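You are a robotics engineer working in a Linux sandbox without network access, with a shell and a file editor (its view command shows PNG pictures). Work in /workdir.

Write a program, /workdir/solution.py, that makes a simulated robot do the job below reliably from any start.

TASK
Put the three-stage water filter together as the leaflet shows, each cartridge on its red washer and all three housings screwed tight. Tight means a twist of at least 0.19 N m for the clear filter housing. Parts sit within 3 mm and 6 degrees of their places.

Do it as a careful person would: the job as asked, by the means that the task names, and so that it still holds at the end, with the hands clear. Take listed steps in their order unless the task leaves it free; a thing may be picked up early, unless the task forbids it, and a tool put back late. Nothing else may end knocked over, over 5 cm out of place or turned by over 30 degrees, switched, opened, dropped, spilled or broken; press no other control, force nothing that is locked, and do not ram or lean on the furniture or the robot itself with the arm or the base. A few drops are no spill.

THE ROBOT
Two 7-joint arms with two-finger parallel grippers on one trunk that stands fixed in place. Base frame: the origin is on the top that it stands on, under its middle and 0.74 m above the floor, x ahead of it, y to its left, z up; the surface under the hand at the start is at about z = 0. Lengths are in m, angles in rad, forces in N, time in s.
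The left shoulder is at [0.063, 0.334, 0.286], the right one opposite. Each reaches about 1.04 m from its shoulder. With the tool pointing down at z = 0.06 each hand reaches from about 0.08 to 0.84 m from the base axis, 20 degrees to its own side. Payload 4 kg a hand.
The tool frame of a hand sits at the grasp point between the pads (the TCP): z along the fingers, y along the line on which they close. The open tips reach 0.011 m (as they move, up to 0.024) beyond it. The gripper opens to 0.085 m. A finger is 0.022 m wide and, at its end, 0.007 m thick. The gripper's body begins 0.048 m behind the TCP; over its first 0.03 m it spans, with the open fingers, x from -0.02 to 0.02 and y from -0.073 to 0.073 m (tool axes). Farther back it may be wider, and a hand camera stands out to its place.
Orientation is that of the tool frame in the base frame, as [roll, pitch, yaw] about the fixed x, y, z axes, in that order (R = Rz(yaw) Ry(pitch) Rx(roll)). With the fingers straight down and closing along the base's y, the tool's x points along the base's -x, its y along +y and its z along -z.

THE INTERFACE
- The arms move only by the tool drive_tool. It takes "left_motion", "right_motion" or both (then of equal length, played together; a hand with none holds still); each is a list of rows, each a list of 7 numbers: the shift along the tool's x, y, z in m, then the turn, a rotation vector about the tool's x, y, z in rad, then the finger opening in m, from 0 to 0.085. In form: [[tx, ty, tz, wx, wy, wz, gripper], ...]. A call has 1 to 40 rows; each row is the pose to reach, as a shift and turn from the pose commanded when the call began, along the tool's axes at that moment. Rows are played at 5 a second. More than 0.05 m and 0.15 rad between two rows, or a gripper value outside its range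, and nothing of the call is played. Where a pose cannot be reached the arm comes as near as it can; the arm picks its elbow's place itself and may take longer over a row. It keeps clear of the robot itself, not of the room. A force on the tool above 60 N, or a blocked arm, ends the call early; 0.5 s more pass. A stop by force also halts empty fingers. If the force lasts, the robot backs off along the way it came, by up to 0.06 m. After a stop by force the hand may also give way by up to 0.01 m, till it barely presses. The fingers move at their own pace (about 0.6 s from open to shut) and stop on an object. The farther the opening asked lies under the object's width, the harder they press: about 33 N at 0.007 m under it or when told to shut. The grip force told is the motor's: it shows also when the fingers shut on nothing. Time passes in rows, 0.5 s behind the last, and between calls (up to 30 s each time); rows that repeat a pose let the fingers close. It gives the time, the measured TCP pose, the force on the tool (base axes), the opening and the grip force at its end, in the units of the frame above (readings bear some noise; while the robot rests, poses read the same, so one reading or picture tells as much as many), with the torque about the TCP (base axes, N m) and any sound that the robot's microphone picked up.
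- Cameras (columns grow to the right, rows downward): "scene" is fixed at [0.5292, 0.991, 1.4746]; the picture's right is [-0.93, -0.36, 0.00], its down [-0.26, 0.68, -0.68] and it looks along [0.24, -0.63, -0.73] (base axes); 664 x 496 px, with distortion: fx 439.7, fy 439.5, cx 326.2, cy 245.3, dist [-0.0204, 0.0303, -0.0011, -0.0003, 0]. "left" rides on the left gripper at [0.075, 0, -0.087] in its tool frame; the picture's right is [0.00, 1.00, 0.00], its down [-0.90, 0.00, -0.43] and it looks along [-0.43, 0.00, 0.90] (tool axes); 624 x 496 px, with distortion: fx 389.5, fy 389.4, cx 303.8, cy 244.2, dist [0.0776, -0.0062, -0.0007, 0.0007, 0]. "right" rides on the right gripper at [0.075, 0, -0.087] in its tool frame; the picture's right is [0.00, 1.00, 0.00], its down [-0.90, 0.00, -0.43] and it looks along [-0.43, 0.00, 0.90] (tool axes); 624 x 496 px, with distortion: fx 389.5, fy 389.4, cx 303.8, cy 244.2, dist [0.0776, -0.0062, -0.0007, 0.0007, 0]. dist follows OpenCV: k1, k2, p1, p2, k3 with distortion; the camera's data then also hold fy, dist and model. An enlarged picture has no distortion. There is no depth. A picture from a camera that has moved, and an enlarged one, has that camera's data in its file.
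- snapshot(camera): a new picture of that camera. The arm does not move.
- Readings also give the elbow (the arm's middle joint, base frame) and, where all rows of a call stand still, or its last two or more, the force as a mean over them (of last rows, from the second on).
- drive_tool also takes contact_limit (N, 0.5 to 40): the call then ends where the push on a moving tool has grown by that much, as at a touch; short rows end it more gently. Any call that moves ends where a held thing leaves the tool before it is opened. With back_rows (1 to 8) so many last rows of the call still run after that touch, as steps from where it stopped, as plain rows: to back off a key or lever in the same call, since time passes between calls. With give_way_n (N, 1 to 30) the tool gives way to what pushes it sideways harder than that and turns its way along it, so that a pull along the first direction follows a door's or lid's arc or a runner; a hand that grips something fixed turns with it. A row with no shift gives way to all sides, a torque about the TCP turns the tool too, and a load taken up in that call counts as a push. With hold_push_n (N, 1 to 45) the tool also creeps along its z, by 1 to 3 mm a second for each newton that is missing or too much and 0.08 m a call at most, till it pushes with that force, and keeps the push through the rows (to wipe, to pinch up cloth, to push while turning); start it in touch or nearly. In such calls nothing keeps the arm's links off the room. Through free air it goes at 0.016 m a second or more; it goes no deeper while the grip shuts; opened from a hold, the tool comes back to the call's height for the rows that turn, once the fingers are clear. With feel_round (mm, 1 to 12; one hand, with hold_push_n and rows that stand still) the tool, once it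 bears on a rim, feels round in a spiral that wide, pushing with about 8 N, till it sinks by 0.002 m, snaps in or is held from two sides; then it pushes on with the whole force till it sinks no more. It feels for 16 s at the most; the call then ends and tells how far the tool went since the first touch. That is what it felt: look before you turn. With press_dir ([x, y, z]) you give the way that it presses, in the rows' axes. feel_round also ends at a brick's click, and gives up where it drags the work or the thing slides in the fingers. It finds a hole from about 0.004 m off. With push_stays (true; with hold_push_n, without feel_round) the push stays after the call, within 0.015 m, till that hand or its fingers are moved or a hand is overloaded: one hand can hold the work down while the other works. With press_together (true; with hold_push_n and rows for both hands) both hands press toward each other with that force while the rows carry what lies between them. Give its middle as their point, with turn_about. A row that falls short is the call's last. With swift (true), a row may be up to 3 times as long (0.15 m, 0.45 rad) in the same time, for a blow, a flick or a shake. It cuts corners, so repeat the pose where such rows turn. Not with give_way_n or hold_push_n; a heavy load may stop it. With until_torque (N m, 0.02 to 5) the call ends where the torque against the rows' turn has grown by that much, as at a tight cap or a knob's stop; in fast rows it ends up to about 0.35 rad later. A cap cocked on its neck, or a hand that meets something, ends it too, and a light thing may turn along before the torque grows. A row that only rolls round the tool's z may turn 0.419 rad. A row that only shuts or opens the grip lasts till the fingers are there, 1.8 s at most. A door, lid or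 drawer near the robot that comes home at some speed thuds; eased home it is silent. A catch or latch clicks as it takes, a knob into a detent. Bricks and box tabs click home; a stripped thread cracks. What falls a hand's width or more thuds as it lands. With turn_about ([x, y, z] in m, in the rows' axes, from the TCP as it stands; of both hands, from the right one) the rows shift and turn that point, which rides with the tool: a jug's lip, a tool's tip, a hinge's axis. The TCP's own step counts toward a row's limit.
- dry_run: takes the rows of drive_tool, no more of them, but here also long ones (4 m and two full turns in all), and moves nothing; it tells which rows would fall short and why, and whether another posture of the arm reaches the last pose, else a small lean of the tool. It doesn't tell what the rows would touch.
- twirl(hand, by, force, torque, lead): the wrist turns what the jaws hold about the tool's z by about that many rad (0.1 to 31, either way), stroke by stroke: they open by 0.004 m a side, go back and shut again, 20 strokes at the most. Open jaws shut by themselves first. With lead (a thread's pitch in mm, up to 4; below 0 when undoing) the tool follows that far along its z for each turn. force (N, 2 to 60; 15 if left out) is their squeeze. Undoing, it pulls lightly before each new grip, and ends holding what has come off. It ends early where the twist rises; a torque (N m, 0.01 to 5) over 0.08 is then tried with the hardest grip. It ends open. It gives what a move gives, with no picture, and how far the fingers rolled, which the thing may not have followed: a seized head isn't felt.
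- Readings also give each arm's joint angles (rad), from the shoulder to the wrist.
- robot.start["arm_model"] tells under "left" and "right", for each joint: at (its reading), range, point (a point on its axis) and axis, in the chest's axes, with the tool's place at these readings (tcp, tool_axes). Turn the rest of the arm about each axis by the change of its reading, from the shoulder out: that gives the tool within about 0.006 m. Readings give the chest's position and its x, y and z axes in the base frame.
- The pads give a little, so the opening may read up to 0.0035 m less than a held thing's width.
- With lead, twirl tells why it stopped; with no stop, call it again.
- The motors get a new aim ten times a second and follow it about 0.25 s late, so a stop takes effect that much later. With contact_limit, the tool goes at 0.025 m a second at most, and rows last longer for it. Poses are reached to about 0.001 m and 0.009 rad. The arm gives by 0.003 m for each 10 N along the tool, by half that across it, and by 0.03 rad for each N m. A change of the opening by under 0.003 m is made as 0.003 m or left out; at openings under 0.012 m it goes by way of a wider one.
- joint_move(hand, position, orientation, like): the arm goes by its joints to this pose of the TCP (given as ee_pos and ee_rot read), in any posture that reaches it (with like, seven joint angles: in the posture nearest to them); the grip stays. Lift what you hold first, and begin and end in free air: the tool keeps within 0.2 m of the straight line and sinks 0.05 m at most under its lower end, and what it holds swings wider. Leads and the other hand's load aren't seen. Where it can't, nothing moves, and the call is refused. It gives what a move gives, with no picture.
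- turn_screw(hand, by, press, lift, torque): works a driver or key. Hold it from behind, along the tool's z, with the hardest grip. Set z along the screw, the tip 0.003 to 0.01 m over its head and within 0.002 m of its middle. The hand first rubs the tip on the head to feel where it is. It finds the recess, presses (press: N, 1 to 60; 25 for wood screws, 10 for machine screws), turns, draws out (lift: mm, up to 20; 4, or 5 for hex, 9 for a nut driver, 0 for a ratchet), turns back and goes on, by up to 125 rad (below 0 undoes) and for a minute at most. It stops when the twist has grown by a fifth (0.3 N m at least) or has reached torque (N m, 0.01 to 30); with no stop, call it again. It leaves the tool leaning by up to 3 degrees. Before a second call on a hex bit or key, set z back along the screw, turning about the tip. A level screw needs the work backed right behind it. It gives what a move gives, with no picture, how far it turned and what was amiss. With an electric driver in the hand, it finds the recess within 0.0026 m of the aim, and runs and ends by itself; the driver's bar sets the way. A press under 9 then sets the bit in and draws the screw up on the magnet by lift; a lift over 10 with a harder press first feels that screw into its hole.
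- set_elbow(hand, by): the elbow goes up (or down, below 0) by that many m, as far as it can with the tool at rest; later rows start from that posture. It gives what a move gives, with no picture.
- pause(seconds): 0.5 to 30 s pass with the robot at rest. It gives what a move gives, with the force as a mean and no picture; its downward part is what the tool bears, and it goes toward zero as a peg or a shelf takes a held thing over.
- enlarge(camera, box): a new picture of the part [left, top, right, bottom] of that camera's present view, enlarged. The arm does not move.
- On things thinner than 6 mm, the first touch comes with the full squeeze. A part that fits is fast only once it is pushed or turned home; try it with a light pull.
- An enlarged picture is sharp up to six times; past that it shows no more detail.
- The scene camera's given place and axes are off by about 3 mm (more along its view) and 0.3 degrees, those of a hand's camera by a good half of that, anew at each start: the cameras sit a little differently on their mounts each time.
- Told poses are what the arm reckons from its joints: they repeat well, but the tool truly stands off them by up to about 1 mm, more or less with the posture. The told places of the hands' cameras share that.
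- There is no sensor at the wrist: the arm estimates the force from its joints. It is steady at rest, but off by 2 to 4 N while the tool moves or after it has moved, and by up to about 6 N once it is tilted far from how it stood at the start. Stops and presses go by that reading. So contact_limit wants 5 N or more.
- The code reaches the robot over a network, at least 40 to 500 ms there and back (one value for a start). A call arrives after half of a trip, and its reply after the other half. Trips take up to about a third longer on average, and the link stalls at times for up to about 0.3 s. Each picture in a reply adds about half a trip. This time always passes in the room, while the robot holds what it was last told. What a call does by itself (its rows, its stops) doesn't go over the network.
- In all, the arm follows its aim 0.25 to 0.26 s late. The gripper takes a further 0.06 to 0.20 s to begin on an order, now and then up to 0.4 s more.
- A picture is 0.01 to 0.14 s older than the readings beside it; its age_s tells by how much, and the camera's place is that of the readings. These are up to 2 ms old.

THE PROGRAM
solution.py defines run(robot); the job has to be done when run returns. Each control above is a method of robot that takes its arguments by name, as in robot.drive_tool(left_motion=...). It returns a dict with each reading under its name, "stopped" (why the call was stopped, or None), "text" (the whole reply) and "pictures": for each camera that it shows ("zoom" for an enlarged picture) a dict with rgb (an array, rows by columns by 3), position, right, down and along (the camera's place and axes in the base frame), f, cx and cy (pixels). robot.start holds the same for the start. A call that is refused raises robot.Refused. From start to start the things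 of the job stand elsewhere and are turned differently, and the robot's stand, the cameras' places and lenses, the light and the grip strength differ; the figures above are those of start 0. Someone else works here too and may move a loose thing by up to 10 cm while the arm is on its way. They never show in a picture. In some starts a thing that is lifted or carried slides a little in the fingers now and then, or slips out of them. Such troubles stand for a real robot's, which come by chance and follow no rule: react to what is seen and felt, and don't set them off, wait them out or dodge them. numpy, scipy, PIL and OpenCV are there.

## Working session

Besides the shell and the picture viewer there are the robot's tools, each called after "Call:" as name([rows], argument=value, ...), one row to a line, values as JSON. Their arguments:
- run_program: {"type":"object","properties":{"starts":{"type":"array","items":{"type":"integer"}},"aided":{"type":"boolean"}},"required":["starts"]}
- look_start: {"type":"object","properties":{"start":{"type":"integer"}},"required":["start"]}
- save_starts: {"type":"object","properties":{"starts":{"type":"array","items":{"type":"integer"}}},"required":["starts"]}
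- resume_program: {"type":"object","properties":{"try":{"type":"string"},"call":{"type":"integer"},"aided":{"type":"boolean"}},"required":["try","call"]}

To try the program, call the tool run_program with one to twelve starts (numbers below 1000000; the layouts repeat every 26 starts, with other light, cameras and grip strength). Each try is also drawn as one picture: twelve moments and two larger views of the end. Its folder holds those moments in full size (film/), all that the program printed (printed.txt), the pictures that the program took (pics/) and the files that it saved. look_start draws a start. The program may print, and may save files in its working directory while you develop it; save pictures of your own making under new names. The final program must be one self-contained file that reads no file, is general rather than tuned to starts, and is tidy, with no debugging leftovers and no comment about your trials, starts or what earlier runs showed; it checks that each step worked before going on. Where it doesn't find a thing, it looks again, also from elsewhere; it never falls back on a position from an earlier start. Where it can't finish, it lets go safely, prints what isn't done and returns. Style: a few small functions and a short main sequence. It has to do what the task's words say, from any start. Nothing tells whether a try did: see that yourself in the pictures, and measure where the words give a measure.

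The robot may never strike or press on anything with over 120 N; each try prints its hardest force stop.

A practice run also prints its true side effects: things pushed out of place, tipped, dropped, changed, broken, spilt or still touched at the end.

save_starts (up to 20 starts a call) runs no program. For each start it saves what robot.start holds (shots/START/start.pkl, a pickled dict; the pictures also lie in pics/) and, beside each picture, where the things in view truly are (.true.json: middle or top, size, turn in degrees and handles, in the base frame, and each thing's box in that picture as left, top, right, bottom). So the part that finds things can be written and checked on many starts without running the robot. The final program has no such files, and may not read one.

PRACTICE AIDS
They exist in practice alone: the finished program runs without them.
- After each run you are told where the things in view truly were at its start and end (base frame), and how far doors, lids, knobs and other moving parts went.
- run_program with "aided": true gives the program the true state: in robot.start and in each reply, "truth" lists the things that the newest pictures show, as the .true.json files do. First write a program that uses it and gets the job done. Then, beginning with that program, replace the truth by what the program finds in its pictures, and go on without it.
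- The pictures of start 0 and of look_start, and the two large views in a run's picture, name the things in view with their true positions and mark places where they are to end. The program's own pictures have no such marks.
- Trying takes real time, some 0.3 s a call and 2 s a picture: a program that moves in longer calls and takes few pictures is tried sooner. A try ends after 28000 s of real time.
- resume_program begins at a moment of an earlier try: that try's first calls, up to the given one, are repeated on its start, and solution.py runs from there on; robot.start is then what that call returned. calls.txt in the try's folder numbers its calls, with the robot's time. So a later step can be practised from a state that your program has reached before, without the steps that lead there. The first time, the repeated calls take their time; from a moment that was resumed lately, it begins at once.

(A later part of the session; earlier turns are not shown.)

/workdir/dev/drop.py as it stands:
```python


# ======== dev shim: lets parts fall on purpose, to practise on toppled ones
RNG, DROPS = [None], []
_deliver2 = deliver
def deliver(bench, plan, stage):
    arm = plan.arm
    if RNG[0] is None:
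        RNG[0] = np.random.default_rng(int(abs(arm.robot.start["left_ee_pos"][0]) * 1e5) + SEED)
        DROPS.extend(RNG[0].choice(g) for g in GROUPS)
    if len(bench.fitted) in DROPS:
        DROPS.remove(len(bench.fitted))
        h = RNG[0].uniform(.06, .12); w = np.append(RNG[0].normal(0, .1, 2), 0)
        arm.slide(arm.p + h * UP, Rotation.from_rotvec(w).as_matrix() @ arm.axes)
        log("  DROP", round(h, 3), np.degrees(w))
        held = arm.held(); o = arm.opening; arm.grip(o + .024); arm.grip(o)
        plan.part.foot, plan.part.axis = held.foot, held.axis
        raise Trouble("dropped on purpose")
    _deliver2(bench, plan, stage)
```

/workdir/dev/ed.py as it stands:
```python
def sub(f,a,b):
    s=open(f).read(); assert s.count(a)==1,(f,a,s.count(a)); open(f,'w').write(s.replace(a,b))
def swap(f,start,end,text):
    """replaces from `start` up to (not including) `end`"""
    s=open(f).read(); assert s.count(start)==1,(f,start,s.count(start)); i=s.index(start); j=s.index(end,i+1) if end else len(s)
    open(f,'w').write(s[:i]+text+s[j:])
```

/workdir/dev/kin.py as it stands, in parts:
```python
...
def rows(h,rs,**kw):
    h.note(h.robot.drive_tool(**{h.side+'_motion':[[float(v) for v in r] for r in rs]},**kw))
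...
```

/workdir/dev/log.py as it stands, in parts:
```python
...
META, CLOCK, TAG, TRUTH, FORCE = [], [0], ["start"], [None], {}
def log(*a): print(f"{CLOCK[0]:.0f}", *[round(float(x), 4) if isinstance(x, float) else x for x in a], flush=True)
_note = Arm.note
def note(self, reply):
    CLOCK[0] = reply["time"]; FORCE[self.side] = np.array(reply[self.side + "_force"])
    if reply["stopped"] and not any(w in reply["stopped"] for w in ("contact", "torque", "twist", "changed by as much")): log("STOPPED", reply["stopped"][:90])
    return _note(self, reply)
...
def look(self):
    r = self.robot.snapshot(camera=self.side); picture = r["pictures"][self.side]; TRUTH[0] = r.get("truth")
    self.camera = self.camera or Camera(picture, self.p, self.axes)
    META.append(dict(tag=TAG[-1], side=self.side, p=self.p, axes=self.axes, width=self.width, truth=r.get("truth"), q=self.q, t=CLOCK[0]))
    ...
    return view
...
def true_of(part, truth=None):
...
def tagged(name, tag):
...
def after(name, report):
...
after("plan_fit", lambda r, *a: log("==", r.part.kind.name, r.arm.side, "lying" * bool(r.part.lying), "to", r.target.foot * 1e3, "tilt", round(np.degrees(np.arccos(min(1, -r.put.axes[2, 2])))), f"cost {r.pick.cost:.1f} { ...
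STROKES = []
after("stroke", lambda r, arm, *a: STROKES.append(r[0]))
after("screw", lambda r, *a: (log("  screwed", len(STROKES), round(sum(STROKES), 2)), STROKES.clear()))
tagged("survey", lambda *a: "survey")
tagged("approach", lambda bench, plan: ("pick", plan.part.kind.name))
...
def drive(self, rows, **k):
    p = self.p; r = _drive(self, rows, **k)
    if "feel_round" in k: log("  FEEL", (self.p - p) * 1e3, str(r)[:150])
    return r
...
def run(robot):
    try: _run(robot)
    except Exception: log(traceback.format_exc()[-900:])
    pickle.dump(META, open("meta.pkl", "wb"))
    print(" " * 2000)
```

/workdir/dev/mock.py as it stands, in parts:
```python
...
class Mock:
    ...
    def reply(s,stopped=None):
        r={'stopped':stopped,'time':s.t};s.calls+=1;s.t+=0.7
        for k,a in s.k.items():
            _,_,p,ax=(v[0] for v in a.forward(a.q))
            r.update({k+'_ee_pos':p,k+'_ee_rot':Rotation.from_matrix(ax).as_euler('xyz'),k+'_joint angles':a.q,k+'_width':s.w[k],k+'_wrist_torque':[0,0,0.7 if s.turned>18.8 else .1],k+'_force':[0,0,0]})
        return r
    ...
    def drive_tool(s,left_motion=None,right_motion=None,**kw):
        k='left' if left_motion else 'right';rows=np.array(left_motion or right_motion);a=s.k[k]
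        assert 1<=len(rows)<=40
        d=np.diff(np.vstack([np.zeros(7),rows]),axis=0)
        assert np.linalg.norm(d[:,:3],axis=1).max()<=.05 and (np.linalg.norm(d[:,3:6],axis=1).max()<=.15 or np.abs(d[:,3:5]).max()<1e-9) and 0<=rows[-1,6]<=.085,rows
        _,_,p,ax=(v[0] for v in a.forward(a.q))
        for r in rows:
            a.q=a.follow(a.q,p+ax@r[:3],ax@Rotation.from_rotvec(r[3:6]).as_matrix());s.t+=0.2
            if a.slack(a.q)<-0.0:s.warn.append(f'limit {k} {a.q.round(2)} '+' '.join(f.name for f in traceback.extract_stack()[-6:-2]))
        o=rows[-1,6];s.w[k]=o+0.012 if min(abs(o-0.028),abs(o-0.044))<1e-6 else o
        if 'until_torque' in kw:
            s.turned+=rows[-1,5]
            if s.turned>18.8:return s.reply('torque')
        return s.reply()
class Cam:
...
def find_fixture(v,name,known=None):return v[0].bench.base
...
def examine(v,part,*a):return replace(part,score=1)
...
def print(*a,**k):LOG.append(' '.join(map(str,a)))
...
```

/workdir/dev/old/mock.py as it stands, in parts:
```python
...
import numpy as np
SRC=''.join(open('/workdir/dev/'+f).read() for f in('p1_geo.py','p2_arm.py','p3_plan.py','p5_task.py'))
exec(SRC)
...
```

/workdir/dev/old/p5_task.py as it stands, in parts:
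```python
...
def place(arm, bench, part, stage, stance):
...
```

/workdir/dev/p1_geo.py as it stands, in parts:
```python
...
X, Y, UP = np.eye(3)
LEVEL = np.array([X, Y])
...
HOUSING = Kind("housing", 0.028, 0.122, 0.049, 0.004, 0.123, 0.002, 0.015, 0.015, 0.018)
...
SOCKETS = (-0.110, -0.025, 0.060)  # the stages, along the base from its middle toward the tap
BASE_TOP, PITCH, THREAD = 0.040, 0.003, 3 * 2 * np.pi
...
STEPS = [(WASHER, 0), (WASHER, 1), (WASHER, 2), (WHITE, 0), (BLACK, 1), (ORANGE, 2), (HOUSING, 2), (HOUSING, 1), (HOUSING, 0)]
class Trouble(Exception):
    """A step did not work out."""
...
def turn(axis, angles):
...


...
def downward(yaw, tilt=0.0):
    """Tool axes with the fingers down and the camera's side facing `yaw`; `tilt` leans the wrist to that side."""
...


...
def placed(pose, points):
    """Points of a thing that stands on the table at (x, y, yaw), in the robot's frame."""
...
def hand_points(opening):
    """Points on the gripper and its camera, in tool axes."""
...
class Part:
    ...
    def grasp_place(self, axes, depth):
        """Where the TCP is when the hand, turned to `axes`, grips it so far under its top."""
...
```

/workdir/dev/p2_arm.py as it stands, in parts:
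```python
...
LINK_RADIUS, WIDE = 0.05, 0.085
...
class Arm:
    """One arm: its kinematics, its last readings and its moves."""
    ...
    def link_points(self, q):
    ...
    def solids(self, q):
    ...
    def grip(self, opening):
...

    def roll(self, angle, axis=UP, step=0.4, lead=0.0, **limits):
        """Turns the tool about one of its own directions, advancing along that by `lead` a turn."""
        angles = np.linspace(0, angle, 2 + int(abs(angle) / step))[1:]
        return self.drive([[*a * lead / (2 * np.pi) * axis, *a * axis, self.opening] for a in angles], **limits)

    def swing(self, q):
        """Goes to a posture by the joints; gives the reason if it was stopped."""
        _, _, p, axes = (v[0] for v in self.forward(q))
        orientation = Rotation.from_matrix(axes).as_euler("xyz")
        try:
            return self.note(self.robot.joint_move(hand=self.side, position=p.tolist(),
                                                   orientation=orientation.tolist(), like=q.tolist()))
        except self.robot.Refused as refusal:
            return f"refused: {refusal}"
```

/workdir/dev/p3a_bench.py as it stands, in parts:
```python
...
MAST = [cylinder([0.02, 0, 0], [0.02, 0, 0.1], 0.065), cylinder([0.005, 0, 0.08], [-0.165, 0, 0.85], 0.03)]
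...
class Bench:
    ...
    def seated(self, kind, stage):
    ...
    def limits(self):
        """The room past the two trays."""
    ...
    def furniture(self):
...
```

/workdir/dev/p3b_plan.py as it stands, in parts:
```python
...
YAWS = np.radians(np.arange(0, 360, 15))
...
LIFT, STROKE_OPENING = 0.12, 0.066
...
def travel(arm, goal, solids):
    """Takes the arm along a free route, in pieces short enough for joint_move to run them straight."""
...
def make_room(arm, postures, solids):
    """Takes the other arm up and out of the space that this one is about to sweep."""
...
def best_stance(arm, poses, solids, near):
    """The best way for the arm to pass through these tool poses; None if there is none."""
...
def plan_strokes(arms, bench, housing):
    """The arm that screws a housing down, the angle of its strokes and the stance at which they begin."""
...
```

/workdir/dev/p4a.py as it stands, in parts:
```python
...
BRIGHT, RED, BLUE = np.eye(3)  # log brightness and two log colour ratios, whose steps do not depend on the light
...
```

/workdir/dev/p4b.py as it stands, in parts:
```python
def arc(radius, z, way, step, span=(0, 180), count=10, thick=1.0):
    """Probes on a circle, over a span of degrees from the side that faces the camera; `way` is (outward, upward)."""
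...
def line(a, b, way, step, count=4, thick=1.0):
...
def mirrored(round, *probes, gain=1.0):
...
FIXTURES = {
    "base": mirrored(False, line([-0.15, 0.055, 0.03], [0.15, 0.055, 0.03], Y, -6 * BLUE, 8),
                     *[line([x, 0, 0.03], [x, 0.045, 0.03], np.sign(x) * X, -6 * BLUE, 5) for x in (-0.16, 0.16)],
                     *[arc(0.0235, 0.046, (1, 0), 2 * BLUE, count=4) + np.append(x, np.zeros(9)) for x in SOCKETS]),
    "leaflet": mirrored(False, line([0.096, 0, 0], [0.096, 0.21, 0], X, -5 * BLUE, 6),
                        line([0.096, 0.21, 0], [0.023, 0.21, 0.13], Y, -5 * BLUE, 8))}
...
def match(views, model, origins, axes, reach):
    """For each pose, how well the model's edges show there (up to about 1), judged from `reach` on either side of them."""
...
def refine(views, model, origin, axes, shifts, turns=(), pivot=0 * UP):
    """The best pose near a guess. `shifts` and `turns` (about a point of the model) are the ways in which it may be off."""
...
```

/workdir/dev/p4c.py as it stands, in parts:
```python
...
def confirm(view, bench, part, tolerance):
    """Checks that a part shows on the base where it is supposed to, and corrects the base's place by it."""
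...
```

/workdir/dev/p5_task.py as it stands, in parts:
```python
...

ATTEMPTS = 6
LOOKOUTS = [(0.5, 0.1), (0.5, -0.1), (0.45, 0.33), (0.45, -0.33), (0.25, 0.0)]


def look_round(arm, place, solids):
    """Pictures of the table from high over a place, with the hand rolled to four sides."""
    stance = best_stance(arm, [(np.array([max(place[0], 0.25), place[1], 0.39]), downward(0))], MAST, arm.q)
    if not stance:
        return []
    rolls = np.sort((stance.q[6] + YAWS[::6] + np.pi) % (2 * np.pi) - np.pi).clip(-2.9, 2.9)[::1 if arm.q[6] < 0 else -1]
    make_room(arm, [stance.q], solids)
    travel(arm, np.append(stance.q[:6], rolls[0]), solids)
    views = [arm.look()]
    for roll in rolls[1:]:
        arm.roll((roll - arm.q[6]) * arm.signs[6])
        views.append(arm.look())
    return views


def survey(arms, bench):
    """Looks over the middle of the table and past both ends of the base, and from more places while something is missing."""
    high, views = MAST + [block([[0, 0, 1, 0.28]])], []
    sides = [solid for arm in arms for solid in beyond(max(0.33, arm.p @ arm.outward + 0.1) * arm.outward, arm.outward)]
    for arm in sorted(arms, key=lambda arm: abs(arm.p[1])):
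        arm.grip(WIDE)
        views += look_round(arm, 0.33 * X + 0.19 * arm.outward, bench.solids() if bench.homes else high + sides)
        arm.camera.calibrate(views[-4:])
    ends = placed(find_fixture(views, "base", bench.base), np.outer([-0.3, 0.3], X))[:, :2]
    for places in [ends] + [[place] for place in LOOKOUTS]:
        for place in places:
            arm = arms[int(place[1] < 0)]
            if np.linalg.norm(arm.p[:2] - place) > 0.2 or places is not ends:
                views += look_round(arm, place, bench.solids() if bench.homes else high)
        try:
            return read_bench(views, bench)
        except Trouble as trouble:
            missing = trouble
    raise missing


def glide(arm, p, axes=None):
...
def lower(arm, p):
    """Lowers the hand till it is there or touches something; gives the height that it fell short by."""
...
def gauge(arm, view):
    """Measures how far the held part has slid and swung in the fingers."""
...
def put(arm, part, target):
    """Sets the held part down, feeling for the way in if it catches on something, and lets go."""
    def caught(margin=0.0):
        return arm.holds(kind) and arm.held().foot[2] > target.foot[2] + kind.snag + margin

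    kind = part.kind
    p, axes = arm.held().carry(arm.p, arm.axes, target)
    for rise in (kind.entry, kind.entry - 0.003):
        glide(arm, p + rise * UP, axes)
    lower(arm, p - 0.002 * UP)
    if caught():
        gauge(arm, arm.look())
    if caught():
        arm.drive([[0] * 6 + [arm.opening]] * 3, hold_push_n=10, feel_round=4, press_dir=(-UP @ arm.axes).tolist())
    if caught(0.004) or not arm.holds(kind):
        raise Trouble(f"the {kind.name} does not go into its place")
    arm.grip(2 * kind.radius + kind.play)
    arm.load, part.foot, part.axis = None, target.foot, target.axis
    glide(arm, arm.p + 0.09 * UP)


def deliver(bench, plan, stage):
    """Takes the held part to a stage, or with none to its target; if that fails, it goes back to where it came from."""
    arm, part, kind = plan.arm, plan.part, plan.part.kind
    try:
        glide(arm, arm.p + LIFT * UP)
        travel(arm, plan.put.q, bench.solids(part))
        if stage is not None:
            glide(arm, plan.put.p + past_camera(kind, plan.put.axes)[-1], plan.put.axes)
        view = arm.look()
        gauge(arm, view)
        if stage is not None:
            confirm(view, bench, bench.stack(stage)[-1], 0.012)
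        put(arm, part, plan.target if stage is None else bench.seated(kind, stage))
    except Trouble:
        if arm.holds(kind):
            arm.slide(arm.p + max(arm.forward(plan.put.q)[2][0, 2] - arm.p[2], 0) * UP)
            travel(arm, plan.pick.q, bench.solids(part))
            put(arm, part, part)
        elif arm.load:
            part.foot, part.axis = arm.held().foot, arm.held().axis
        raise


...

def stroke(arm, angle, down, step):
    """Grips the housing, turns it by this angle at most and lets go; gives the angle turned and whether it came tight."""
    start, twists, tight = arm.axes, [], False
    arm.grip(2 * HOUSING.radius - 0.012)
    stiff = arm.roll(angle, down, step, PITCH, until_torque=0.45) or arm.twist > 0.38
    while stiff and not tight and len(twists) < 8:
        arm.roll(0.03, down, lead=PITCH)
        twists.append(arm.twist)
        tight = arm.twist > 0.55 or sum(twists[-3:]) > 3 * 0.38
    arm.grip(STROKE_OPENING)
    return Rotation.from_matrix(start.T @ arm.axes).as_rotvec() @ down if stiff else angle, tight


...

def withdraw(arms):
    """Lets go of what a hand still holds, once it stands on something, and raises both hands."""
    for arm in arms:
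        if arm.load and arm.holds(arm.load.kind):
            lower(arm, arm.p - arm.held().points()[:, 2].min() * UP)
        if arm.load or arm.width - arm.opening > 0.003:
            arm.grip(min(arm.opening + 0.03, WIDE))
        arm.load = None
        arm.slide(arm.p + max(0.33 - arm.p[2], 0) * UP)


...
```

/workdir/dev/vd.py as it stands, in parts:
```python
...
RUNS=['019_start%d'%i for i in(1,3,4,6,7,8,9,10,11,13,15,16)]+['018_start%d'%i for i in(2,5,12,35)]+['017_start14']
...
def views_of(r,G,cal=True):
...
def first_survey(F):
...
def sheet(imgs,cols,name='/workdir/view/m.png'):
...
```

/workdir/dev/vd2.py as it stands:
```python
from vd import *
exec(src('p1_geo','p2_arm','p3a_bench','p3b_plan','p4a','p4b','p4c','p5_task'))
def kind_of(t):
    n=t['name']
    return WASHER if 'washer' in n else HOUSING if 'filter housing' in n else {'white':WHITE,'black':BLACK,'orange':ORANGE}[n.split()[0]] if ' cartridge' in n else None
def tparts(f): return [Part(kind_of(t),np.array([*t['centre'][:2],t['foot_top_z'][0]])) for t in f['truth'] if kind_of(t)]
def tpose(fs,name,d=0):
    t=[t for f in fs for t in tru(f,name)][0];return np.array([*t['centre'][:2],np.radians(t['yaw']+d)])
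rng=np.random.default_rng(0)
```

```bash
cd /workdir/dev; python3 - <<'EOF'
from ed import *
swap('p5_task.py','def look_round','def survey','''def look_round(arm, place, solids):
    """Pictures of the table from high over a place, with the wrist turned to four sides."""
    stance, views = best_stance(arm, [(np.array([max(place[0], 0.25), place[1], 0.39]), downward(0))], MAST, arm.q), []
    if stance:
        make_room(arm, [stance.q], solids)
        rolls = np.sort((stance.q[6] + YAWS[::6] + np.pi) % (2 * np.pi) - np.pi).clip(-2.9, 2.9)
        for roll in rolls[::1 if arm.q[6] < 0 else -1]:
            travel(arm, np.append(stance.q[:6], roll), solids)
            views.append(arm.look())
    return views


''')
swap('p5_task.py','def stroke','def withdraw','''def stroke(arm, angle):
    """Grips the housing and turns it on by this angle, unless it gets stiff before."""
    arm.grip(2 * HOUSING.radius - 0.012)
    arm.spin(angle, PITCH, until_torque=0.6)


def tighten(arm, sweep, least):
    """Nudges the housing on, by `least` and then till it resists; gives whether it did within the hand's sweep."""
    def nudge():
        arm.spin(NUDGE, PITCH)
        return arm.twist

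    unloaded, twists = np.mean([nudge() for _ in range(4)]), []
    arm.grip(2 * HOUSING.radius - 0.012)
    for angle in np.arange(NUDGE, sweep - 4 * NUDGE, NUDGE):
        twists.append(nudge() - unloaded)
        if angle > least and sum(twists[-4:]) > 4 * TIGHT:
            return True
    return False


def screw(arms, bench, stage):
    """Screws a housing down, stroke by stroke, till it is tight."""
    arm, sweep, stance = plan_strokes(arms, bench, bench.seated(HOUSING, stage))
    make_room(arm, [stance.q], bench.solids())
    arm.grip(STROKE_OPENING)
    travel(arm, stance.q, bench.solids())
    view = arm.look()
    for kind in (HOUSING, STEPS[3 + stage][0]):
        confirm(view, bench, bench.seated(kind, stage), 0.012)
    p, tight = bench.seated(HOUSING, stage).grasp_place(downward(0), HOUSING.depth), False
    glide(arm, p + 0.04 * UP, stance.axes)
    if lower(arm, p) > 0.003:
        raise Trouble("the fingers do not get round the housing")
    for _ in range(int(THREAD / sweep) + ATTEMPTS):
        rest = THREAD - bench.turned[stage]
        if rest > 0.5:
            stroke(arm, min(sweep, rest - 0.3))
        else:
            tight = tighten(arm, sweep, rest)
        arm.grip(STROKE_OPENING)
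        angle = -Rotation.from_matrix(arm.axes @ stance.axes.T).as_rotvec()[2]
        bench.turned[stage] += angle - 4 * NUDGE * (rest <= 0.5)
        if tight:
            bench.tight.append(stage)
            return glide(arm, arm.p + 0.07 * UP)
        arm.spin(-angle, PITCH)
    raise Trouble("the housing does not come tight")


''')
sub('p5_task.py','ATTEMPTS = 6\n','ATTEMPTS = 6\nNUDGE, TIGHT = 0.05, 0.3  # rad, N m; the twist asked for is 0.19 N m\n')
sub('p5_task.py','''            put(arm, part, part)
''','''            gauge(arm, arm.look())
            put(arm, part, part)
''')
swap('p2_arm.py','    def roll(','    def swing','''    def spin(self, angle, lead, **limits):
        """Turns the tool clockwise about the vertical, sinking by `lead` a turn."""
        down = UP if self.axes[2, 2] < -0.999 else -self.axes[2]
        angles = np.linspace(0, angle, 2 + int(abs(angle) / (0.4 if down is UP else 0.14)))[1:]
        return self.drive([[*a * lead / (2 * np.pi) * down, *a * down, self.opening] for a in angles], **limits)

''')
# logging
swap('log.py','STROKES = []','tagged("survey"','''TW, BENCH, LOW, STATES = [], [None], {}, []
after("plan_strokes", lambda r, *a: log("  strokes", r[0].side, round(np.degrees(r[1])), "tilt", round(np.degrees(np.arccos(min(1, -r[2].axes[2, 2]))))))
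_spin = Arm.spin
def spin(self, angle, lead, **k):
    r = _spin(self, angle, lead, **k)
    if angle > 0: TW.append(("!" if r else "") + ("/" if angle > .06 else "o" if self.opening > .06 else "") + f"{self.twist * 100:.0f}")
    return r
Arm.spin = spin
after("screw", lambda r, arms, bench, stage: (log("  screwed", round(bench.turned[stage], 2), *TW), TW.clear()))
_swing = Arm.swing
def swing(self, q):
    q0 = self.q; r = _swing(self, q)
    if r: log("SWING", r[:80], self.side, q0.round(3).tolist(), q.round(3).tolist(), self.other.q.round(3).tolist(), self.width)
    elif np.abs(self.q - q).max() > .15: log("SWING OFF", self.side, (self.q - q) * 57.3)
    return r
Arm.swing = swing
_note2 = Arm.note
def note(self, reply):
    r = _note2(self, reply); b = BENCH[0]
    if "heard" in reply["text"].lower() or "sound" in reply["text"].lower():
        log("  SOUND", [l for l in reply["text"].splitlines() if "sound" in l.lower() or "heard" in l.lower()][0][:100])
    if b is not None and b.homes:
        L = self.link_points(self.q)[0]; g = [s(L).min() - LINK_RADIUS for s in b.furniture()[2:] + b.limits()]
        H = self.p + hand_points(self.width) @ self.axes.T; g += [s(H).min() for s in b.limits()]
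        k = (self.side, str(TAG[-1]), int(np.argmin(g)))
        if min(g) < min(LOW.get(k, 1), .008): LOW[k] = min(g)
    return r
Arm.note = note
_read = read_bench
def read_bench(views, bench):
    BENCH[0] = bench; STATES.append((len(META), len(views), pickle.dumps({k: [(p.kind.name, p.foot, p.axis) for p in v] if k in ("loose", "homes") else len(v) if k == "fitted" else v for k, v in vars(bench).items() if k != "bumps"})))
    try: return _read(views, bench)
    except Trouble as e: log("  MISSING", len(views), e); raise
''')
sub('log.py','''    pickle.dump(META, open("meta.pkl", "wb"))''','''    log("LOW", {k: round(v * 1e3) for k, v in LOW.items()})
    pickle.dump(META, open("meta.pkl", "wb")); pickle.dump(STATES, open("states.pkl", "wb"))''')
sub('log.py','"changed by as much")','"changed by as much", "it sank")')
sub('log.py','log("  FEEL", (self.p - p) * 1e3, str(r)[:150])','log("  FEEL", (self.p - p) * 1e3, bool(r))')
sub('mock.py','''        if 'until_torque' in kw:
            s.turned+=rows[-1,5]
            if s.turned>18.8:return s.reply('torque')
''','''        if abs(o-.044)<1e-6:s.turned+=np.linalg.norm(rows[-1,3:6])
''')
sub('mock.py',"0.7 if s.turned>18.8 else","0.7 if s.turned>18.7 and s.w[k]<.06 else")
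EOF
OMP_NUM_THREADS=1 python3 mock.py 3 17; grep -n "roll" p*.py; grep -h -i -m3 -B1 -A1 "thud\|click" ../runs/*/printed.txt | head
```

```text
3 ['The filter is assembled.'] sim 538s calls 347 cpu 11s []
17 ['The filter is assembled.'] sim 527s calls 347 cpu 11s []
p5_task.py:15:        rolls = np.sort((stance.q[6] + YAWS[::6] + np.pi) % (2 * np.pi) - np.pi).clip(-2.9, 2.9)
p5_task.py:16:        for roll in rolls[::1 if arm.q[6] < 0 else -1]:
p5_task.py:17:            travel(arm, np.append(stance.q[:6], roll), solids)
```

```bash
cd /workdir/dev; python3 - <<'EOF'
from ed import *
swap('p2_arm.py','    def spin(','    def swing','''    def spin(self, angle, down, **limits):
        """Turns the tool about one of its own directions, and follows the thread along it."""
        angles = np.linspace(0, angle, 2 + int(abs(angle) / (0.4 if down[2] > 0.999 else 0.14)))[1:]
        return self.drive([[*a * PITCH / (2 * np.pi) * down, *a * down, self.opening] for a in angles], **limits)

''')
swap('p5_task.py','def stroke','def withdraw','''def tighten(arm, down, sweep, least):
    """Nudges the housing on, by `least` and then till it resists; gives whether it did within the hand's sweep."""
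    def nudge():
        arm.spin(NUDGE, down)
        return arm.twist

    unloaded, twists = np.mean([nudge() for _ in range(4)]), []
    arm.grip(2 * HOUSING.radius - 0.012)
    for angle in np.arange(NUDGE, sweep - 4 * NUDGE, NUDGE):
        twists.append(nudge() - unloaded)
        if angle > least and sum(twists[-4:]) > 4 * TIGHT:
            return True
    return False


def wind(arm, bench, stage, axes, sweep):
    """Screws the housing between the open fingers down, stroke by stroke; gives whether it came tight."""
    for _ in range(int(THREAD / sweep) + ATTEMPTS):
        rest = THREAD - bench.turned[stage]
        if rest > 0.5:
            arm.grip(2 * HOUSING.radius - 0.012)
            arm.spin(min(sweep, rest - 0.3), -axes[2], until_torque=0.6)
        tight = rest <= 0.5 and tighten(arm, -axes[2], sweep, rest)
        arm.grip(STROKE_OPENING)
        angle = -Rotation.from_matrix(arm.axes @ axes.T).as_rotvec()[2]
        bench.turned[stage] += angle if rest > 0.5 else angle - 4 * NUDGE
        if tight:
            return True
        arm.spin(-angle, -axes[2])
    return False


def screw(arms, bench, stage):
    arm, sweep, stance = plan_strokes(arms, bench, bench.seated(HOUSING, stage))
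    make_room(arm, [stance.q], bench.solids())
    arm.grip(STROKE_OPENING)
    travel(arm, stance.q, bench.solids())
    view = arm.look()
    for kind in (HOUSING, STEPS[3 + stage][0]):
        confirm(view, bench, bench.seated(kind, stage), 0.012)
    p = bench.seated(HOUSING, stage).grasp_place(downward(0), HOUSING.depth)
    glide(arm, p + 0.04 * UP, stance.axes)
    if lower(arm, p) > 0.003:
        raise Trouble("the fingers do not get round the housing")
    if not wind(arm, bench, stage, stance.axes, sweep):
        raise Trouble("the housing does not come tight")
    bench.tight.append(stage)
    glide(arm, arm.p + 0.07 * UP)


''')
sub('log.py','''after("screw", lambda r, arms, bench, stage: (log("  screwed", round(bench.turned[stage], 2), *TW), TW.clear()))''','''def screwed(r, arms, bench, stage):
    log("  screwed", round(bench.turned[stage], 2), *TW); TW.clear()
    arm = min(arms, key=lambda a: np.linalg.norm(a.p - bench.seated(HOUSING, stage).middle)); TAG.append(("screwed", stage))
    s = examine([arm.look()], bench.seated(HOUSING, stage), [0.012 * UP]); TAG.pop(); log("  height", s.foot[2] * 1e3, s.score, true_of(s))
after("screw", screwed)''')
sub('log.py','round(float(x), 4) if','round(float(x), 2) if')
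EOF
OMP_NUM_THREADS=1 python3 mock.py 3; cat > seed1.py <<'EOF'

SEED, GROUPS = 0, ([3, 4, 5], [6, 7, 8])
EOF
./build.sh log.py drop.py seed1.py
```

```text
3 ['The filter is assembled.'] sim 538s calls 347 cpu 11s []
1162 /workdir/solution.py
```

Call:
run_program(starts=[22,23,24,25], aided=true)

```text
start 22: the program ran to its end; ended at 328 s after 150 calls; force stops 0; side effects: none; picture: runs/023_start22/film.png
truly, at the start (base frame, m): water filter base middle [0.233, -0.183, 0.106], turned -93.0 degrees; red sealing washer middle [0.154, 0.19, 0.016], turned -90.0 degrees; red sealing washer middle [0.153, 0.12, 0.016], turned -90.0 degrees; red sealing washer middle [0.153, 0.05, 0.016], turned -90.0 degrees; white sediment cartridge middle [0.246, 0.119, 0.054], turned -90.0 degrees; black carbon cartridge middle [0.246, 0.049, 0.054], turned -90.0 degrees; orange resin cartridge middle [0.247, 0.189, 0.054], turned -90.0 degrees; clear filter housing middle [0.185, -0.469, 0.065], turned -77.0 degrees; clear filter housing middle [0.287, -0.509, 0.065], turned -77.0 degrees; clear filter housing middle [0.213, -0.59, 0.065], turned -77.0 degrees; water filter leaflet middle [0.488, -0.071, 0.133], turned -103.0 degrees; housing tray middle [0.243, -0.519, 0.007], turned -77.0 degrees
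truly, at the end (base frame, m): water filter base middle [0.233, -0.183, 0.106], turned -93.0 degrees; red sealing washer middle [0.23, -0.242, 0.055], turned 118.0 degrees; red sealing washer middle [0.235, -0.157, 0.055], turned 166.0 degrees; red sealing washer middle [0.24, -0.073, 0.055], turned -90.0 degrees; white sediment cartridge middle [0.239, -0.073, 0.107], turned -166.0 degrees; black carbon cartridge middle [0.214, 0.124, 0.023], turned -156.0 degrees; orange resin cartridge middle [0.247, 0.189, 0.054], turned -90.0 degrees; clear filter housing middle [0.185, -0.469, 0.065], turned -77.0 degrees; clear filter housing middle [0.287, -0.509, 0.065], turned -77.0 degrees; clear filter housing middle [0.213, -0.59, 0.065], turned -77.0 degrees; rack crank middle [0.3, 0.39, 0.492], turned to 0.0 degrees (shut 0.0, open 1080.0); water filter leaflet middle [0.488, -0.071, 0.133], turned -103.0 degrees; cartridge tray middle [0.201, 0.119, 0.01], turned -90.0 degrees
truly, parts that move: rack crank turns from 0 (shut) to 1080 (open) degrees: 0 at the start, 0 to 0 on the way, 0 at the end
2 -0.2  0.3]
318 SWING OFF right [-9.   0.1 -8.7 -0.1 -0.2 -0.2  0. ]
324 TROUBLE in survey the base is not in sight
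Giving up: the base is not in sight. Not done: fitting the black cartridge of stage 2, fitting the orange cartridge of stage 3, fitting the housing of stage 3, fitting the housing of stage 2, fitting the housing of stage 1, tightening stage 1, tightening stage 2, tightening stage 3.
327 LOW {('left', "('pick', 'washer')", 3): 3, ('left', 'survey', 3): 2, ('left', 'start', 3): 3}

start 23: the program ran to its end; ended at 313 s after 174 calls; force stops 0; side effects: none; picture: runs/023_start23/film.png
truly, at the start (base frame, m): water filter base middle [0.199, -0.18, 0.106], turned -90.0 degrees; red sealing washer middle [0.132, 0.185, 0.016], turned -90.0 degrees; red sealing washer middle [0.132, 0.115, 0.016], turned -90.0 degrees; white sediment cartridge middle [0.225, 0.115, 0.054], turned -90.0 degrees; black carbon cartridge middle [0.225, 0.045, 0.054], turned -90.0 degrees; orange resin cartridge middle [0.225, 0.185, 0.054], turned -90.0 degrees; clear filter housing middle [0.135, -0.433, 0.065], turned -90.0 degrees; clear filter housing middle [0.225, -0.495, 0.065], turned -90.0 degrees; clear filter housing middle [0.135, -0.557, 0.065], turned -90.0 degrees; water filter leaflet middle [0.5, -0.284, 0.133], turned -87.0 degrees; housing tray middle [0.18, -0.495, 0.007], turned -90.0 degrees; rack crank middle [0.3, 0.39, 0.492], turned to 0.0 degrees (shut 0.0, open 1080.0)
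truly, at the end (base frame, m): water filter base middle [0.199, -0.18, 0.106], turned -90.0 degrees; red sealing washer middle [0.199, -0.24, 0.055], turned 73.0 degrees; red sealing washer middle [0.2, -0.154, 0.055], turned 164.0 degrees; red sealing washer middle [0.199, -0.069, 0.055], turned -165.0 degrees; white sediment cartridge middle [0.199, -0.069, 0.107], turned -90.0 degrees; black carbon cartridge middle [0.2, -0.154, 0.107], turned -75.0 degrees; orange resin cartridge middle [0.178, 0.313, 0.019], turned 67.0 degrees; clear filter housing middle [0.135, -0.433, 0.065], turned -90.0 degrees; clear filter housing middle [0.225, -0.495, 0.065], turned -90.0 degrees; clear filter housing middle [0.135, -0.557, 0.065], turned -90.0 degrees; rack crank middle [0.3, 0.39, 0.492], turned to 0.0 degrees (shut 0.0, open 1080.0); water filter leaflet middle [0.5, -0.284, 0.133], turned -87.0 degrees; cartridge tray middle [0.18, 0.115, 0.01], turned -90.0 degrees
truly, parts that move: rack crank turns from 0 (shut) to 1080 (open) degrees: 0 at the start, 0 to 0 on the way, 0 at the end
Trying again: dropped on purpose.
295 SWING OFF right [-9.6  0.1 -9.4 -0.  -0.2 -0.2  0.1]
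300 SWING OFF right [-8.8  0.1 -8.6 -0.  -0.1 -0.2  0.2]
311 TROUBLE in survey the base is not in sight
Giving up: the base is not in sight. Not done: fitting the orange cartridge of stage 3, fitting the housing of stage 3, fitting the housing of stage 2, fitting the housing of stage 1, tightening stage 1, tightening stage 2, tightening stage 3.
313 LOW {('left', 'survey', 4): 7, ('left', 'start', 4): 8}

start 24: the program ran to its end; ended at 297 s after 154 calls; force stops 0; side effects: none; picture: runs/023_start24/film.png
truly, at the start (base frame, m): water filter base middle [0.193, -0.172, 0.106], turned -91.0 degrees; red sealing washer middle [0.132, 0.115, 0.016], turned -90.0 degrees; white sediment cartridge middle [0.225, 0.115, 0.054], turned -90.0 degrees; black carbon cartridge middle [0.225, 0.045, 0.054], turned -90.0 degrees; orange resin cartridge middle [0.225, 0.185, 0.054], turned -90.0 degrees; clear filter housing middle [0.196, -0.446, 0.065], turned -102.0 degrees; clear filter housing middle [0.272, -0.526, 0.065], turned -102.0 degrees; clear filter housing middle [0.171, -0.568, 0.065], turned -102.0 degrees; water filter leaflet middle [0.487, -0.194, 0.133], turned -88.0 degrees; housing tray middle [0.228, -0.516, 0.007], turned -102.0 degrees; rack crank middle [0.3, 0.39, 0.492], turned to 0.0 degrees (shut 0.0, open 1080.0)
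truly, at the end (base frame, m): water filter base middle [0.193, -0.172, 0.106], turned -91.0 degrees; red sealing washer middle [0.192, -0.232, 0.055], turned 66.0 degrees; red sealing washer middle [0.192, -0.148, 0.055], turned -165.0 degrees; red sealing washer middle [0.194, -0.062, 0.055], turned -165.0 degrees; white sediment cartridge middle [0.194, -0.062, 0.107], turned -90.0 degrees; black carbon cartridge middle [0.33, 0.013, 0.019], turned 11.0 degrees; orange resin cartridge middle [0.225, 0.185, 0.054], turned -90.0 degrees; clear filter housing middle [0.196, -0.446, 0.065], turned -102.0 degrees; clear filter housing middle [0.272, -0.526, 0.065], turned -102.0 degrees; clear filter housing middle [0.171, -0.568, 0.065], turned -102.0 degrees; rack crank middle [0.3, 0.39, 0.492], turned to 0.0 degrees (shut 0.0, open 1080.0); water filter leaflet middle [0.487, -0.194, 0.133], turned -88.0 degrees; cartridge tray middle [0.18, 0.115, 0.01], turned -90.0 degrees
truly, parts that move: rack crank turns from 0 (shut) to 1080 (open) degrees: 0 at the start, 0 to 0 on the way, 0 at the end
OFF right [-9.7  0.3 -9.6 -0.2  0.  -0.   0.3]
289 SWING OFF right [-8.8  0.2 -8.7 -0.2 -0.1  0.1  0. ]
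294 TROUBLE in survey the base is not in sight
Giving up: the base is not in sight. Not done: fitting the black cartridge of stage 2, fitting the orange cartridge of stage 3, fitting the housing of stage 3, fitting the housing of stage 2, fitting the housing of stage 1, tightening stage 1, tightening stage 2, tightening stage 3.
297 LOW {('left', 'start', 3): -39, ('left', 'survey', 3): -39}

start 25: the program ran to its end; ended at 323 s after 152 calls; force stops 0; side effects: none; picture: runs/023_start25/film.png
truly, at the start (base frame, m): water filter base middle [0.2, -0.192, 0.106], turned -91.0 degrees; red sealing washer middle [0.193, 0.192, 0.016], turned -90.0 degrees; red sealing washer middle [0.192, 0.122, 0.016], turned -90.0 degrees; red sealing washer middle [0.192, 0.052, 0.016], turned -90.0 degrees; white sediment cartridge middle [0.285, 0.121, 0.054], turned -90.0 degrees; black carbon cartridge middle [0.285, 0.051, 0.054], turned -90.0 degrees; orange resin cartridge middle [0.286, 0.191, 0.054], turned -90.0 degrees; clear filter housing middle [0.266, -0.524, 0.065], turned -92.0 degrees; clear filter housing middle [0.173, -0.583, 0.065], turned -92.0 degrees; water filter leaflet middle [0.484, -0.303, 0.133], turned -92.0 degrees; housing tray middle [0.221, -0.523, 0.007], turned -92.0 degrees; cartridge tray middle [0.24, 0.122, 0.01], turned -90.0 degrees
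truly, at the end (base frame, m): water filter base middle [0.2, -0.192, 0.106], turned -91.0 degrees; red sealing washer middle [0.2, -0.251, 0.055], turned 73.0 degrees; red sealing washer middle [0.2, -0.167, 0.055], turned -166.0 degrees; red sealing washer middle [0.201, -0.081, 0.055], turned -90.0 degrees; white sediment cartridge middle [0.201, -0.081, 0.107], turned -90.0 degrees; black carbon cartridge middle [0.303, 0.125, 0.023], turned 164.0 degrees; orange resin cartridge middle [0.283, 0.193, 0.054], turned -90.0 degrees; clear filter housing middle [0.178, -0.459, 0.065], turned -92.0 degrees; clear filter housing middle [0.266, -0.524, 0.065], turned -92.0 degrees; water filter leaflet middle [0.484, -0.303, 0.133], turned -92.0 degrees; cartridge tray middle [0.241, 0.122, 0.01], turned -90.0 degrees
266 TROUBLE in ('check', 'black cartridge', 1) dropped on purpose
Trying again: dropped on purpose.
303 SWING OFF right [-9.2  0.2 -8.9 -0.2 -0.2 -0.   0.4]
320 TROUBLE in survey the base is not in sight
Giving up: the base is not in sight. Not done: fitting the black cartridge of stage 2, fitting the orange cartridge of stage 3, fitting the housing of stage 3, fitting the housing of stage 2, fitting the housing of stage 1, tightening stage 1, tightening stage 2, tightening stage 3.
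323 LOW {}
```

```bash
cd /workdir/dev; cat > r1.py <<'EOF'
from vd2 import *
for r in ('023_start22','023_start25'):
    F=views_of(r,globals())[-8:]
    V=[f['view'] for f in F];T=tpose(F,'base')
    print([(f['side'],f['width']) for f in F],T)
    for kn in(None,T):
        try:print(find_fixture(V,'base',kn))
        except Trouble as e:print(e)
    print(refine(V,FIXTURES['base'],np.append(T[:2],0),turn(UP,T[2]),.005*LEVEL,[.02*UP]).score,[match([v],FIXTURES['base'],np.append(T[:2],0)[None],turn(UP,T[2])[None],.003).round(2) for v in V])
sheet([cv2.resize(v.rgb,(312,248)) for v in V],4)
EOF
python3 r1.py
```

```text
[('left', 0.0851), ('left', 0.0851), ('left', 0.0851), ('left', 0.0851), ('right', 0.0851), ('right', 0.0851), ('right', 0.0851), ('right', 0.0851)] [ 0.23 -0.18 -1.62]
[ 0.23 -0.17  1.51]
the base is not in sight
0.20277229316654719 [array([0.19]), array([0.19]), array([0.]), array([0.08]), array([0.1]), array([0.15]), array([0.2]), array([0.21])]
[('left', 0.0853), ('left', 0.0853), ('left', 0.0853), ('left', 0.0853), ('right', 0.0853), ('right', 0.0853), ('right', 0.0853), ('right', 0.0853)] [ 0.2  -0.19 -1.59]
the base is not in sight
the base is not in sight
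0.2302143131381602 [array([0.11]), array([0.14]), array([0.]), array([0.]), array([0.15]), array([0.21]), array([0.16]), array([0.26])]
```

View /workdir/view/m.png

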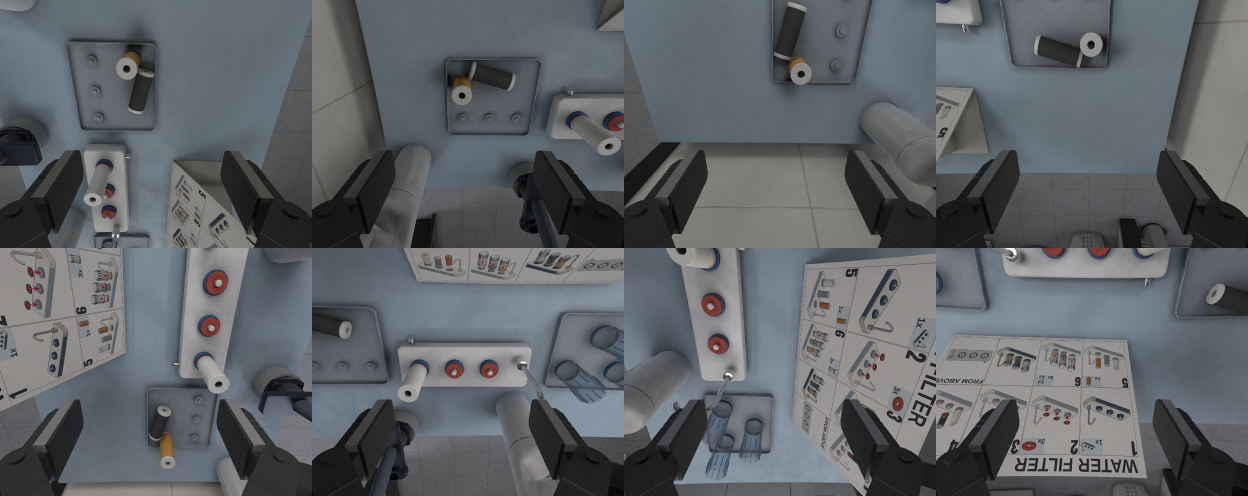

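```bash
cd /workdir/dev; cat > r2.py <<'EOF'
from vd2 import *
S=[(r,first_survey(views_of(r,globals()))[:8]) for r in RUNS[::2]]+[(r,views_of(r,globals())[-8:]) for r in('023_start22','023_start23','023_start24','023_start25')]
F=views_of('021_start17',globals());S.append(('h',[f for f in F if 370<f['t']<394]))
F=views_of('020_start19',globals());S.append(('c',[f for f in F if f['tag']=='survey'][12:20]))
for step in(2*BLUE,-2*BRIGHT,-3*BRIGHT,-BRIGHT):
    M=mirrored(False, line([-0.15, 0.055, 0.03], [0.15, 0.055, 0.03], Y, -6 * BLUE, 8),
                     *[line([x, 0, 0.03], [x, 0.045, 0.03], np.sign(x) * X, -6 * BLUE, 5) for x in (-0.16, 0.16)],
                     *[arc(0.0235, 0.046, (1, 0), step, count=4) + np.append(x, np.zeros(9)) for x in SOCKETS])
    out=[]
    for r,F in S:
        V=[f['view'] for f in F];T=tpose(F,'base')
        a,b=(refine(V,M,np.append(T[:2],0),turn(UP,T[2]+d),.018*LEVEL,[.1*UP]) for d in(0,np.pi))
        out.append([a.score,b.score,np.linalg.norm(a.origin[:2]-T[:2])*1e3])
    print(step);print(np.array(out).T)
EOF
python3 r2.py
```

```text
[0. 0. 2.]
[[ 0.53  0.53  0.5   0.5   0.51  0.56  0.57  0.63  0.54  0.22  0.23  0.21  0.23  0.26  0.31]
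 [ 0.23  0.25  0.21  0.23  0.22  0.27  0.25  0.31  0.24  0.28  0.21  0.23  0.22  0.22  0.2 ]
 [ 0.63  0.85  0.07  0.33  1.03  0.46  0.3   0.49  0.43 14.17  0.48 12.73  1.91  0.83  1.03]]
[-2. -0. -0.]
[[0.51 0.49 0.47 0.48 0.48 0.51 0.55 0.62 0.5  0.52 0.4  0.43 0.46 0.39 0.41]
 [0.24 0.25 0.23 0.24 0.24 0.27 0.43 0.29 0.26 0.34 0.22 0.24 0.23 0.23 0.25]
 [0.98 0.28 0.96 1.86 1.41 0.08 0.48 0.28 1.06 0.37 1.63 1.9  1.94 1.44 1.33]]
[-3. -0. -0.]
[[0.57 0.55 0.52 0.54 0.54 0.57 0.61 0.68 0.57 0.57 0.44 0.48 0.5  0.43 0.45]
 [0.25 0.26 0.25 0.24 0.25 0.27 0.49 0.29 0.27 0.38 0.24 0.27 0.24 0.26 0.27]
 [1.02 0.17 0.78 1.87 1.3  0.13 0.45 0.46 1.08 0.33 1.67 1.7  1.81 1.27 1.43]]
[-1. -0. -0.]
[[0.39 0.37 0.36 0.37 0.37 0.4  0.44 0.51 0.38 0.42 0.32 0.34 0.36 0.32 0.34]
 [0.23 0.24 0.22 0.23 0.23 0.28 0.24 0.31 0.25 0.24 0.2  0.22 0.21 0.2  0.22]
 [0.94 1.06 1.23 1.85 1.75 0.62 0.6  0.06 1.21 0.21 1.75 2.07 2.01 1.86 1.26]]
```

```bash
cd /workdir/dev; python3 - <<'EOF'
s=open('r2.py').read()
s=s.replace("for step in(2*BLUE,-2*BRIGHT,-3*BRIGHT,-BRIGHT):","for step,pl,z in((-3*BRIGHT,-6*BLUE,.03),(-3*BRIGHT,-10*BLUE,.03),(-3*BRIGHT,2*BRIGHT-6*BLUE,.03),(-3*BRIGHT,3*BRIGHT-8*BLUE,.03),(-3*BRIGHT,3*BRIGHT-8*BLUE,.037),(-3*BRIGHT,5*BRIGHT-8*BLUE,.037)):").replace("-6 * BLUE","pl").replace("0.03]","z]").replace("np.append(T[:2],0),turn(UP,T[2]+d)","placed(T,np.array([-.05*(d>0),0,0])),turn(UP,T[2]+d)").replace("print(step)","print(step,pl,z)")
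open('r2.py','w').write(s)
EOF
python3 r2.py
```

```text
[-3. -0. -0.] [-0. -0. -6.] 0.03
[[0.57 0.55 0.52 0.54 0.54 0.57 0.61 0.68 0.57 0.57 0.44 0.48 0.5  0.43 0.45]
 [0.43 0.43 0.4  0.44 0.42 0.44 0.49 0.52 0.44 0.46 0.37 0.39 0.39 0.33 0.34]
 [1.02 0.17 0.78 1.87 1.3  0.13 0.45 0.46 1.08 0.33 1.67 1.7  1.81 1.27 1.43]]
[-3. -0. -0.] [ -0.  -0. -10.] 0.03
[[0.65 0.65 0.62 0.63 0.63 0.67 0.69 0.79 0.65 0.67 0.52 0.56 0.58 0.51 0.53]
 [0.46 0.47 0.44 0.48 0.46 0.49 0.53 0.57 0.47 0.51 0.41 0.43 0.42 0.36 0.38]
 [0.9  0.36 0.89 1.81 1.36 0.12 0.39 0.47 0.85 0.1  1.69 1.91 1.74 1.54 1.24]]
[-3. -0. -0.] [ 2.  0. -6.] 0.03
[[0.69 0.7  0.67 0.67 0.68 0.69 0.72 0.84 0.68 0.7  0.54 0.62 0.61 0.55 0.55]
 [0.52 0.52 0.45 0.55 0.48 0.51 0.54 0.61 0.51 0.5  0.4  0.44 0.45 0.2  0.37]
 [0.83 0.77 0.4  1.82 1.24 0.43 0.3  0.44 0.72 0.34 2.01 2.38 1.55 1.49 1.06]]
[-3. -0. -0.] [ 3.  0. -8.] 0.03
[[0.73 0.77 0.73 0.72 0.74 0.74 0.76 0.88 0.73 0.75 0.58 0.67 0.67 0.59 0.61]
 [0.54 0.55 0.47 0.58 0.5  0.53 0.56 0.63 0.53 0.5  0.41 0.46 0.47 0.32 0.39]
 [0.71 0.94 0.3  1.77 1.25 0.59 0.1  0.34 0.64 0.2  1.91 2.93 1.39 1.44 0.93]]
[-3. -0. -0.] [ 3.  0. -8.] 0.037
[[0.89 0.88 0.86 0.83 0.86 0.88 0.9  0.97 0.89 0.82 0.72 0.76 0.8  0.71 0.67]
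 [0.59 0.59 0.52 0.57 0.58 0.6  0.54 0.64 0.6  0.55 0.42 0.48 0.51 0.35 0.42]
 [0.99 0.48 1.05 0.28 0.37 1.01 0.58 0.64 0.75 0.7  1.1  1.29 1.24 0.73 1.12]]
[-3. -0. -0.] [ 5.  0. -8.] 0.037
[[0.91 0.91 0.89 0.86 0.9  0.92 0.92 0.98 0.93 0.85 0.75 0.81 0.83 0.75 0.7 ]
 [0.61 0.61 0.54 0.58 0.59 0.61 0.53 0.64 0.62 0.56 0.41 0.49 0.52 0.52 0.43]
 [1.01 0.45 1.17 0.19 0.47 1.04 0.57 0.62 0.82 0.63 1.35 1.25 1.2  0.75 1.22]]
```

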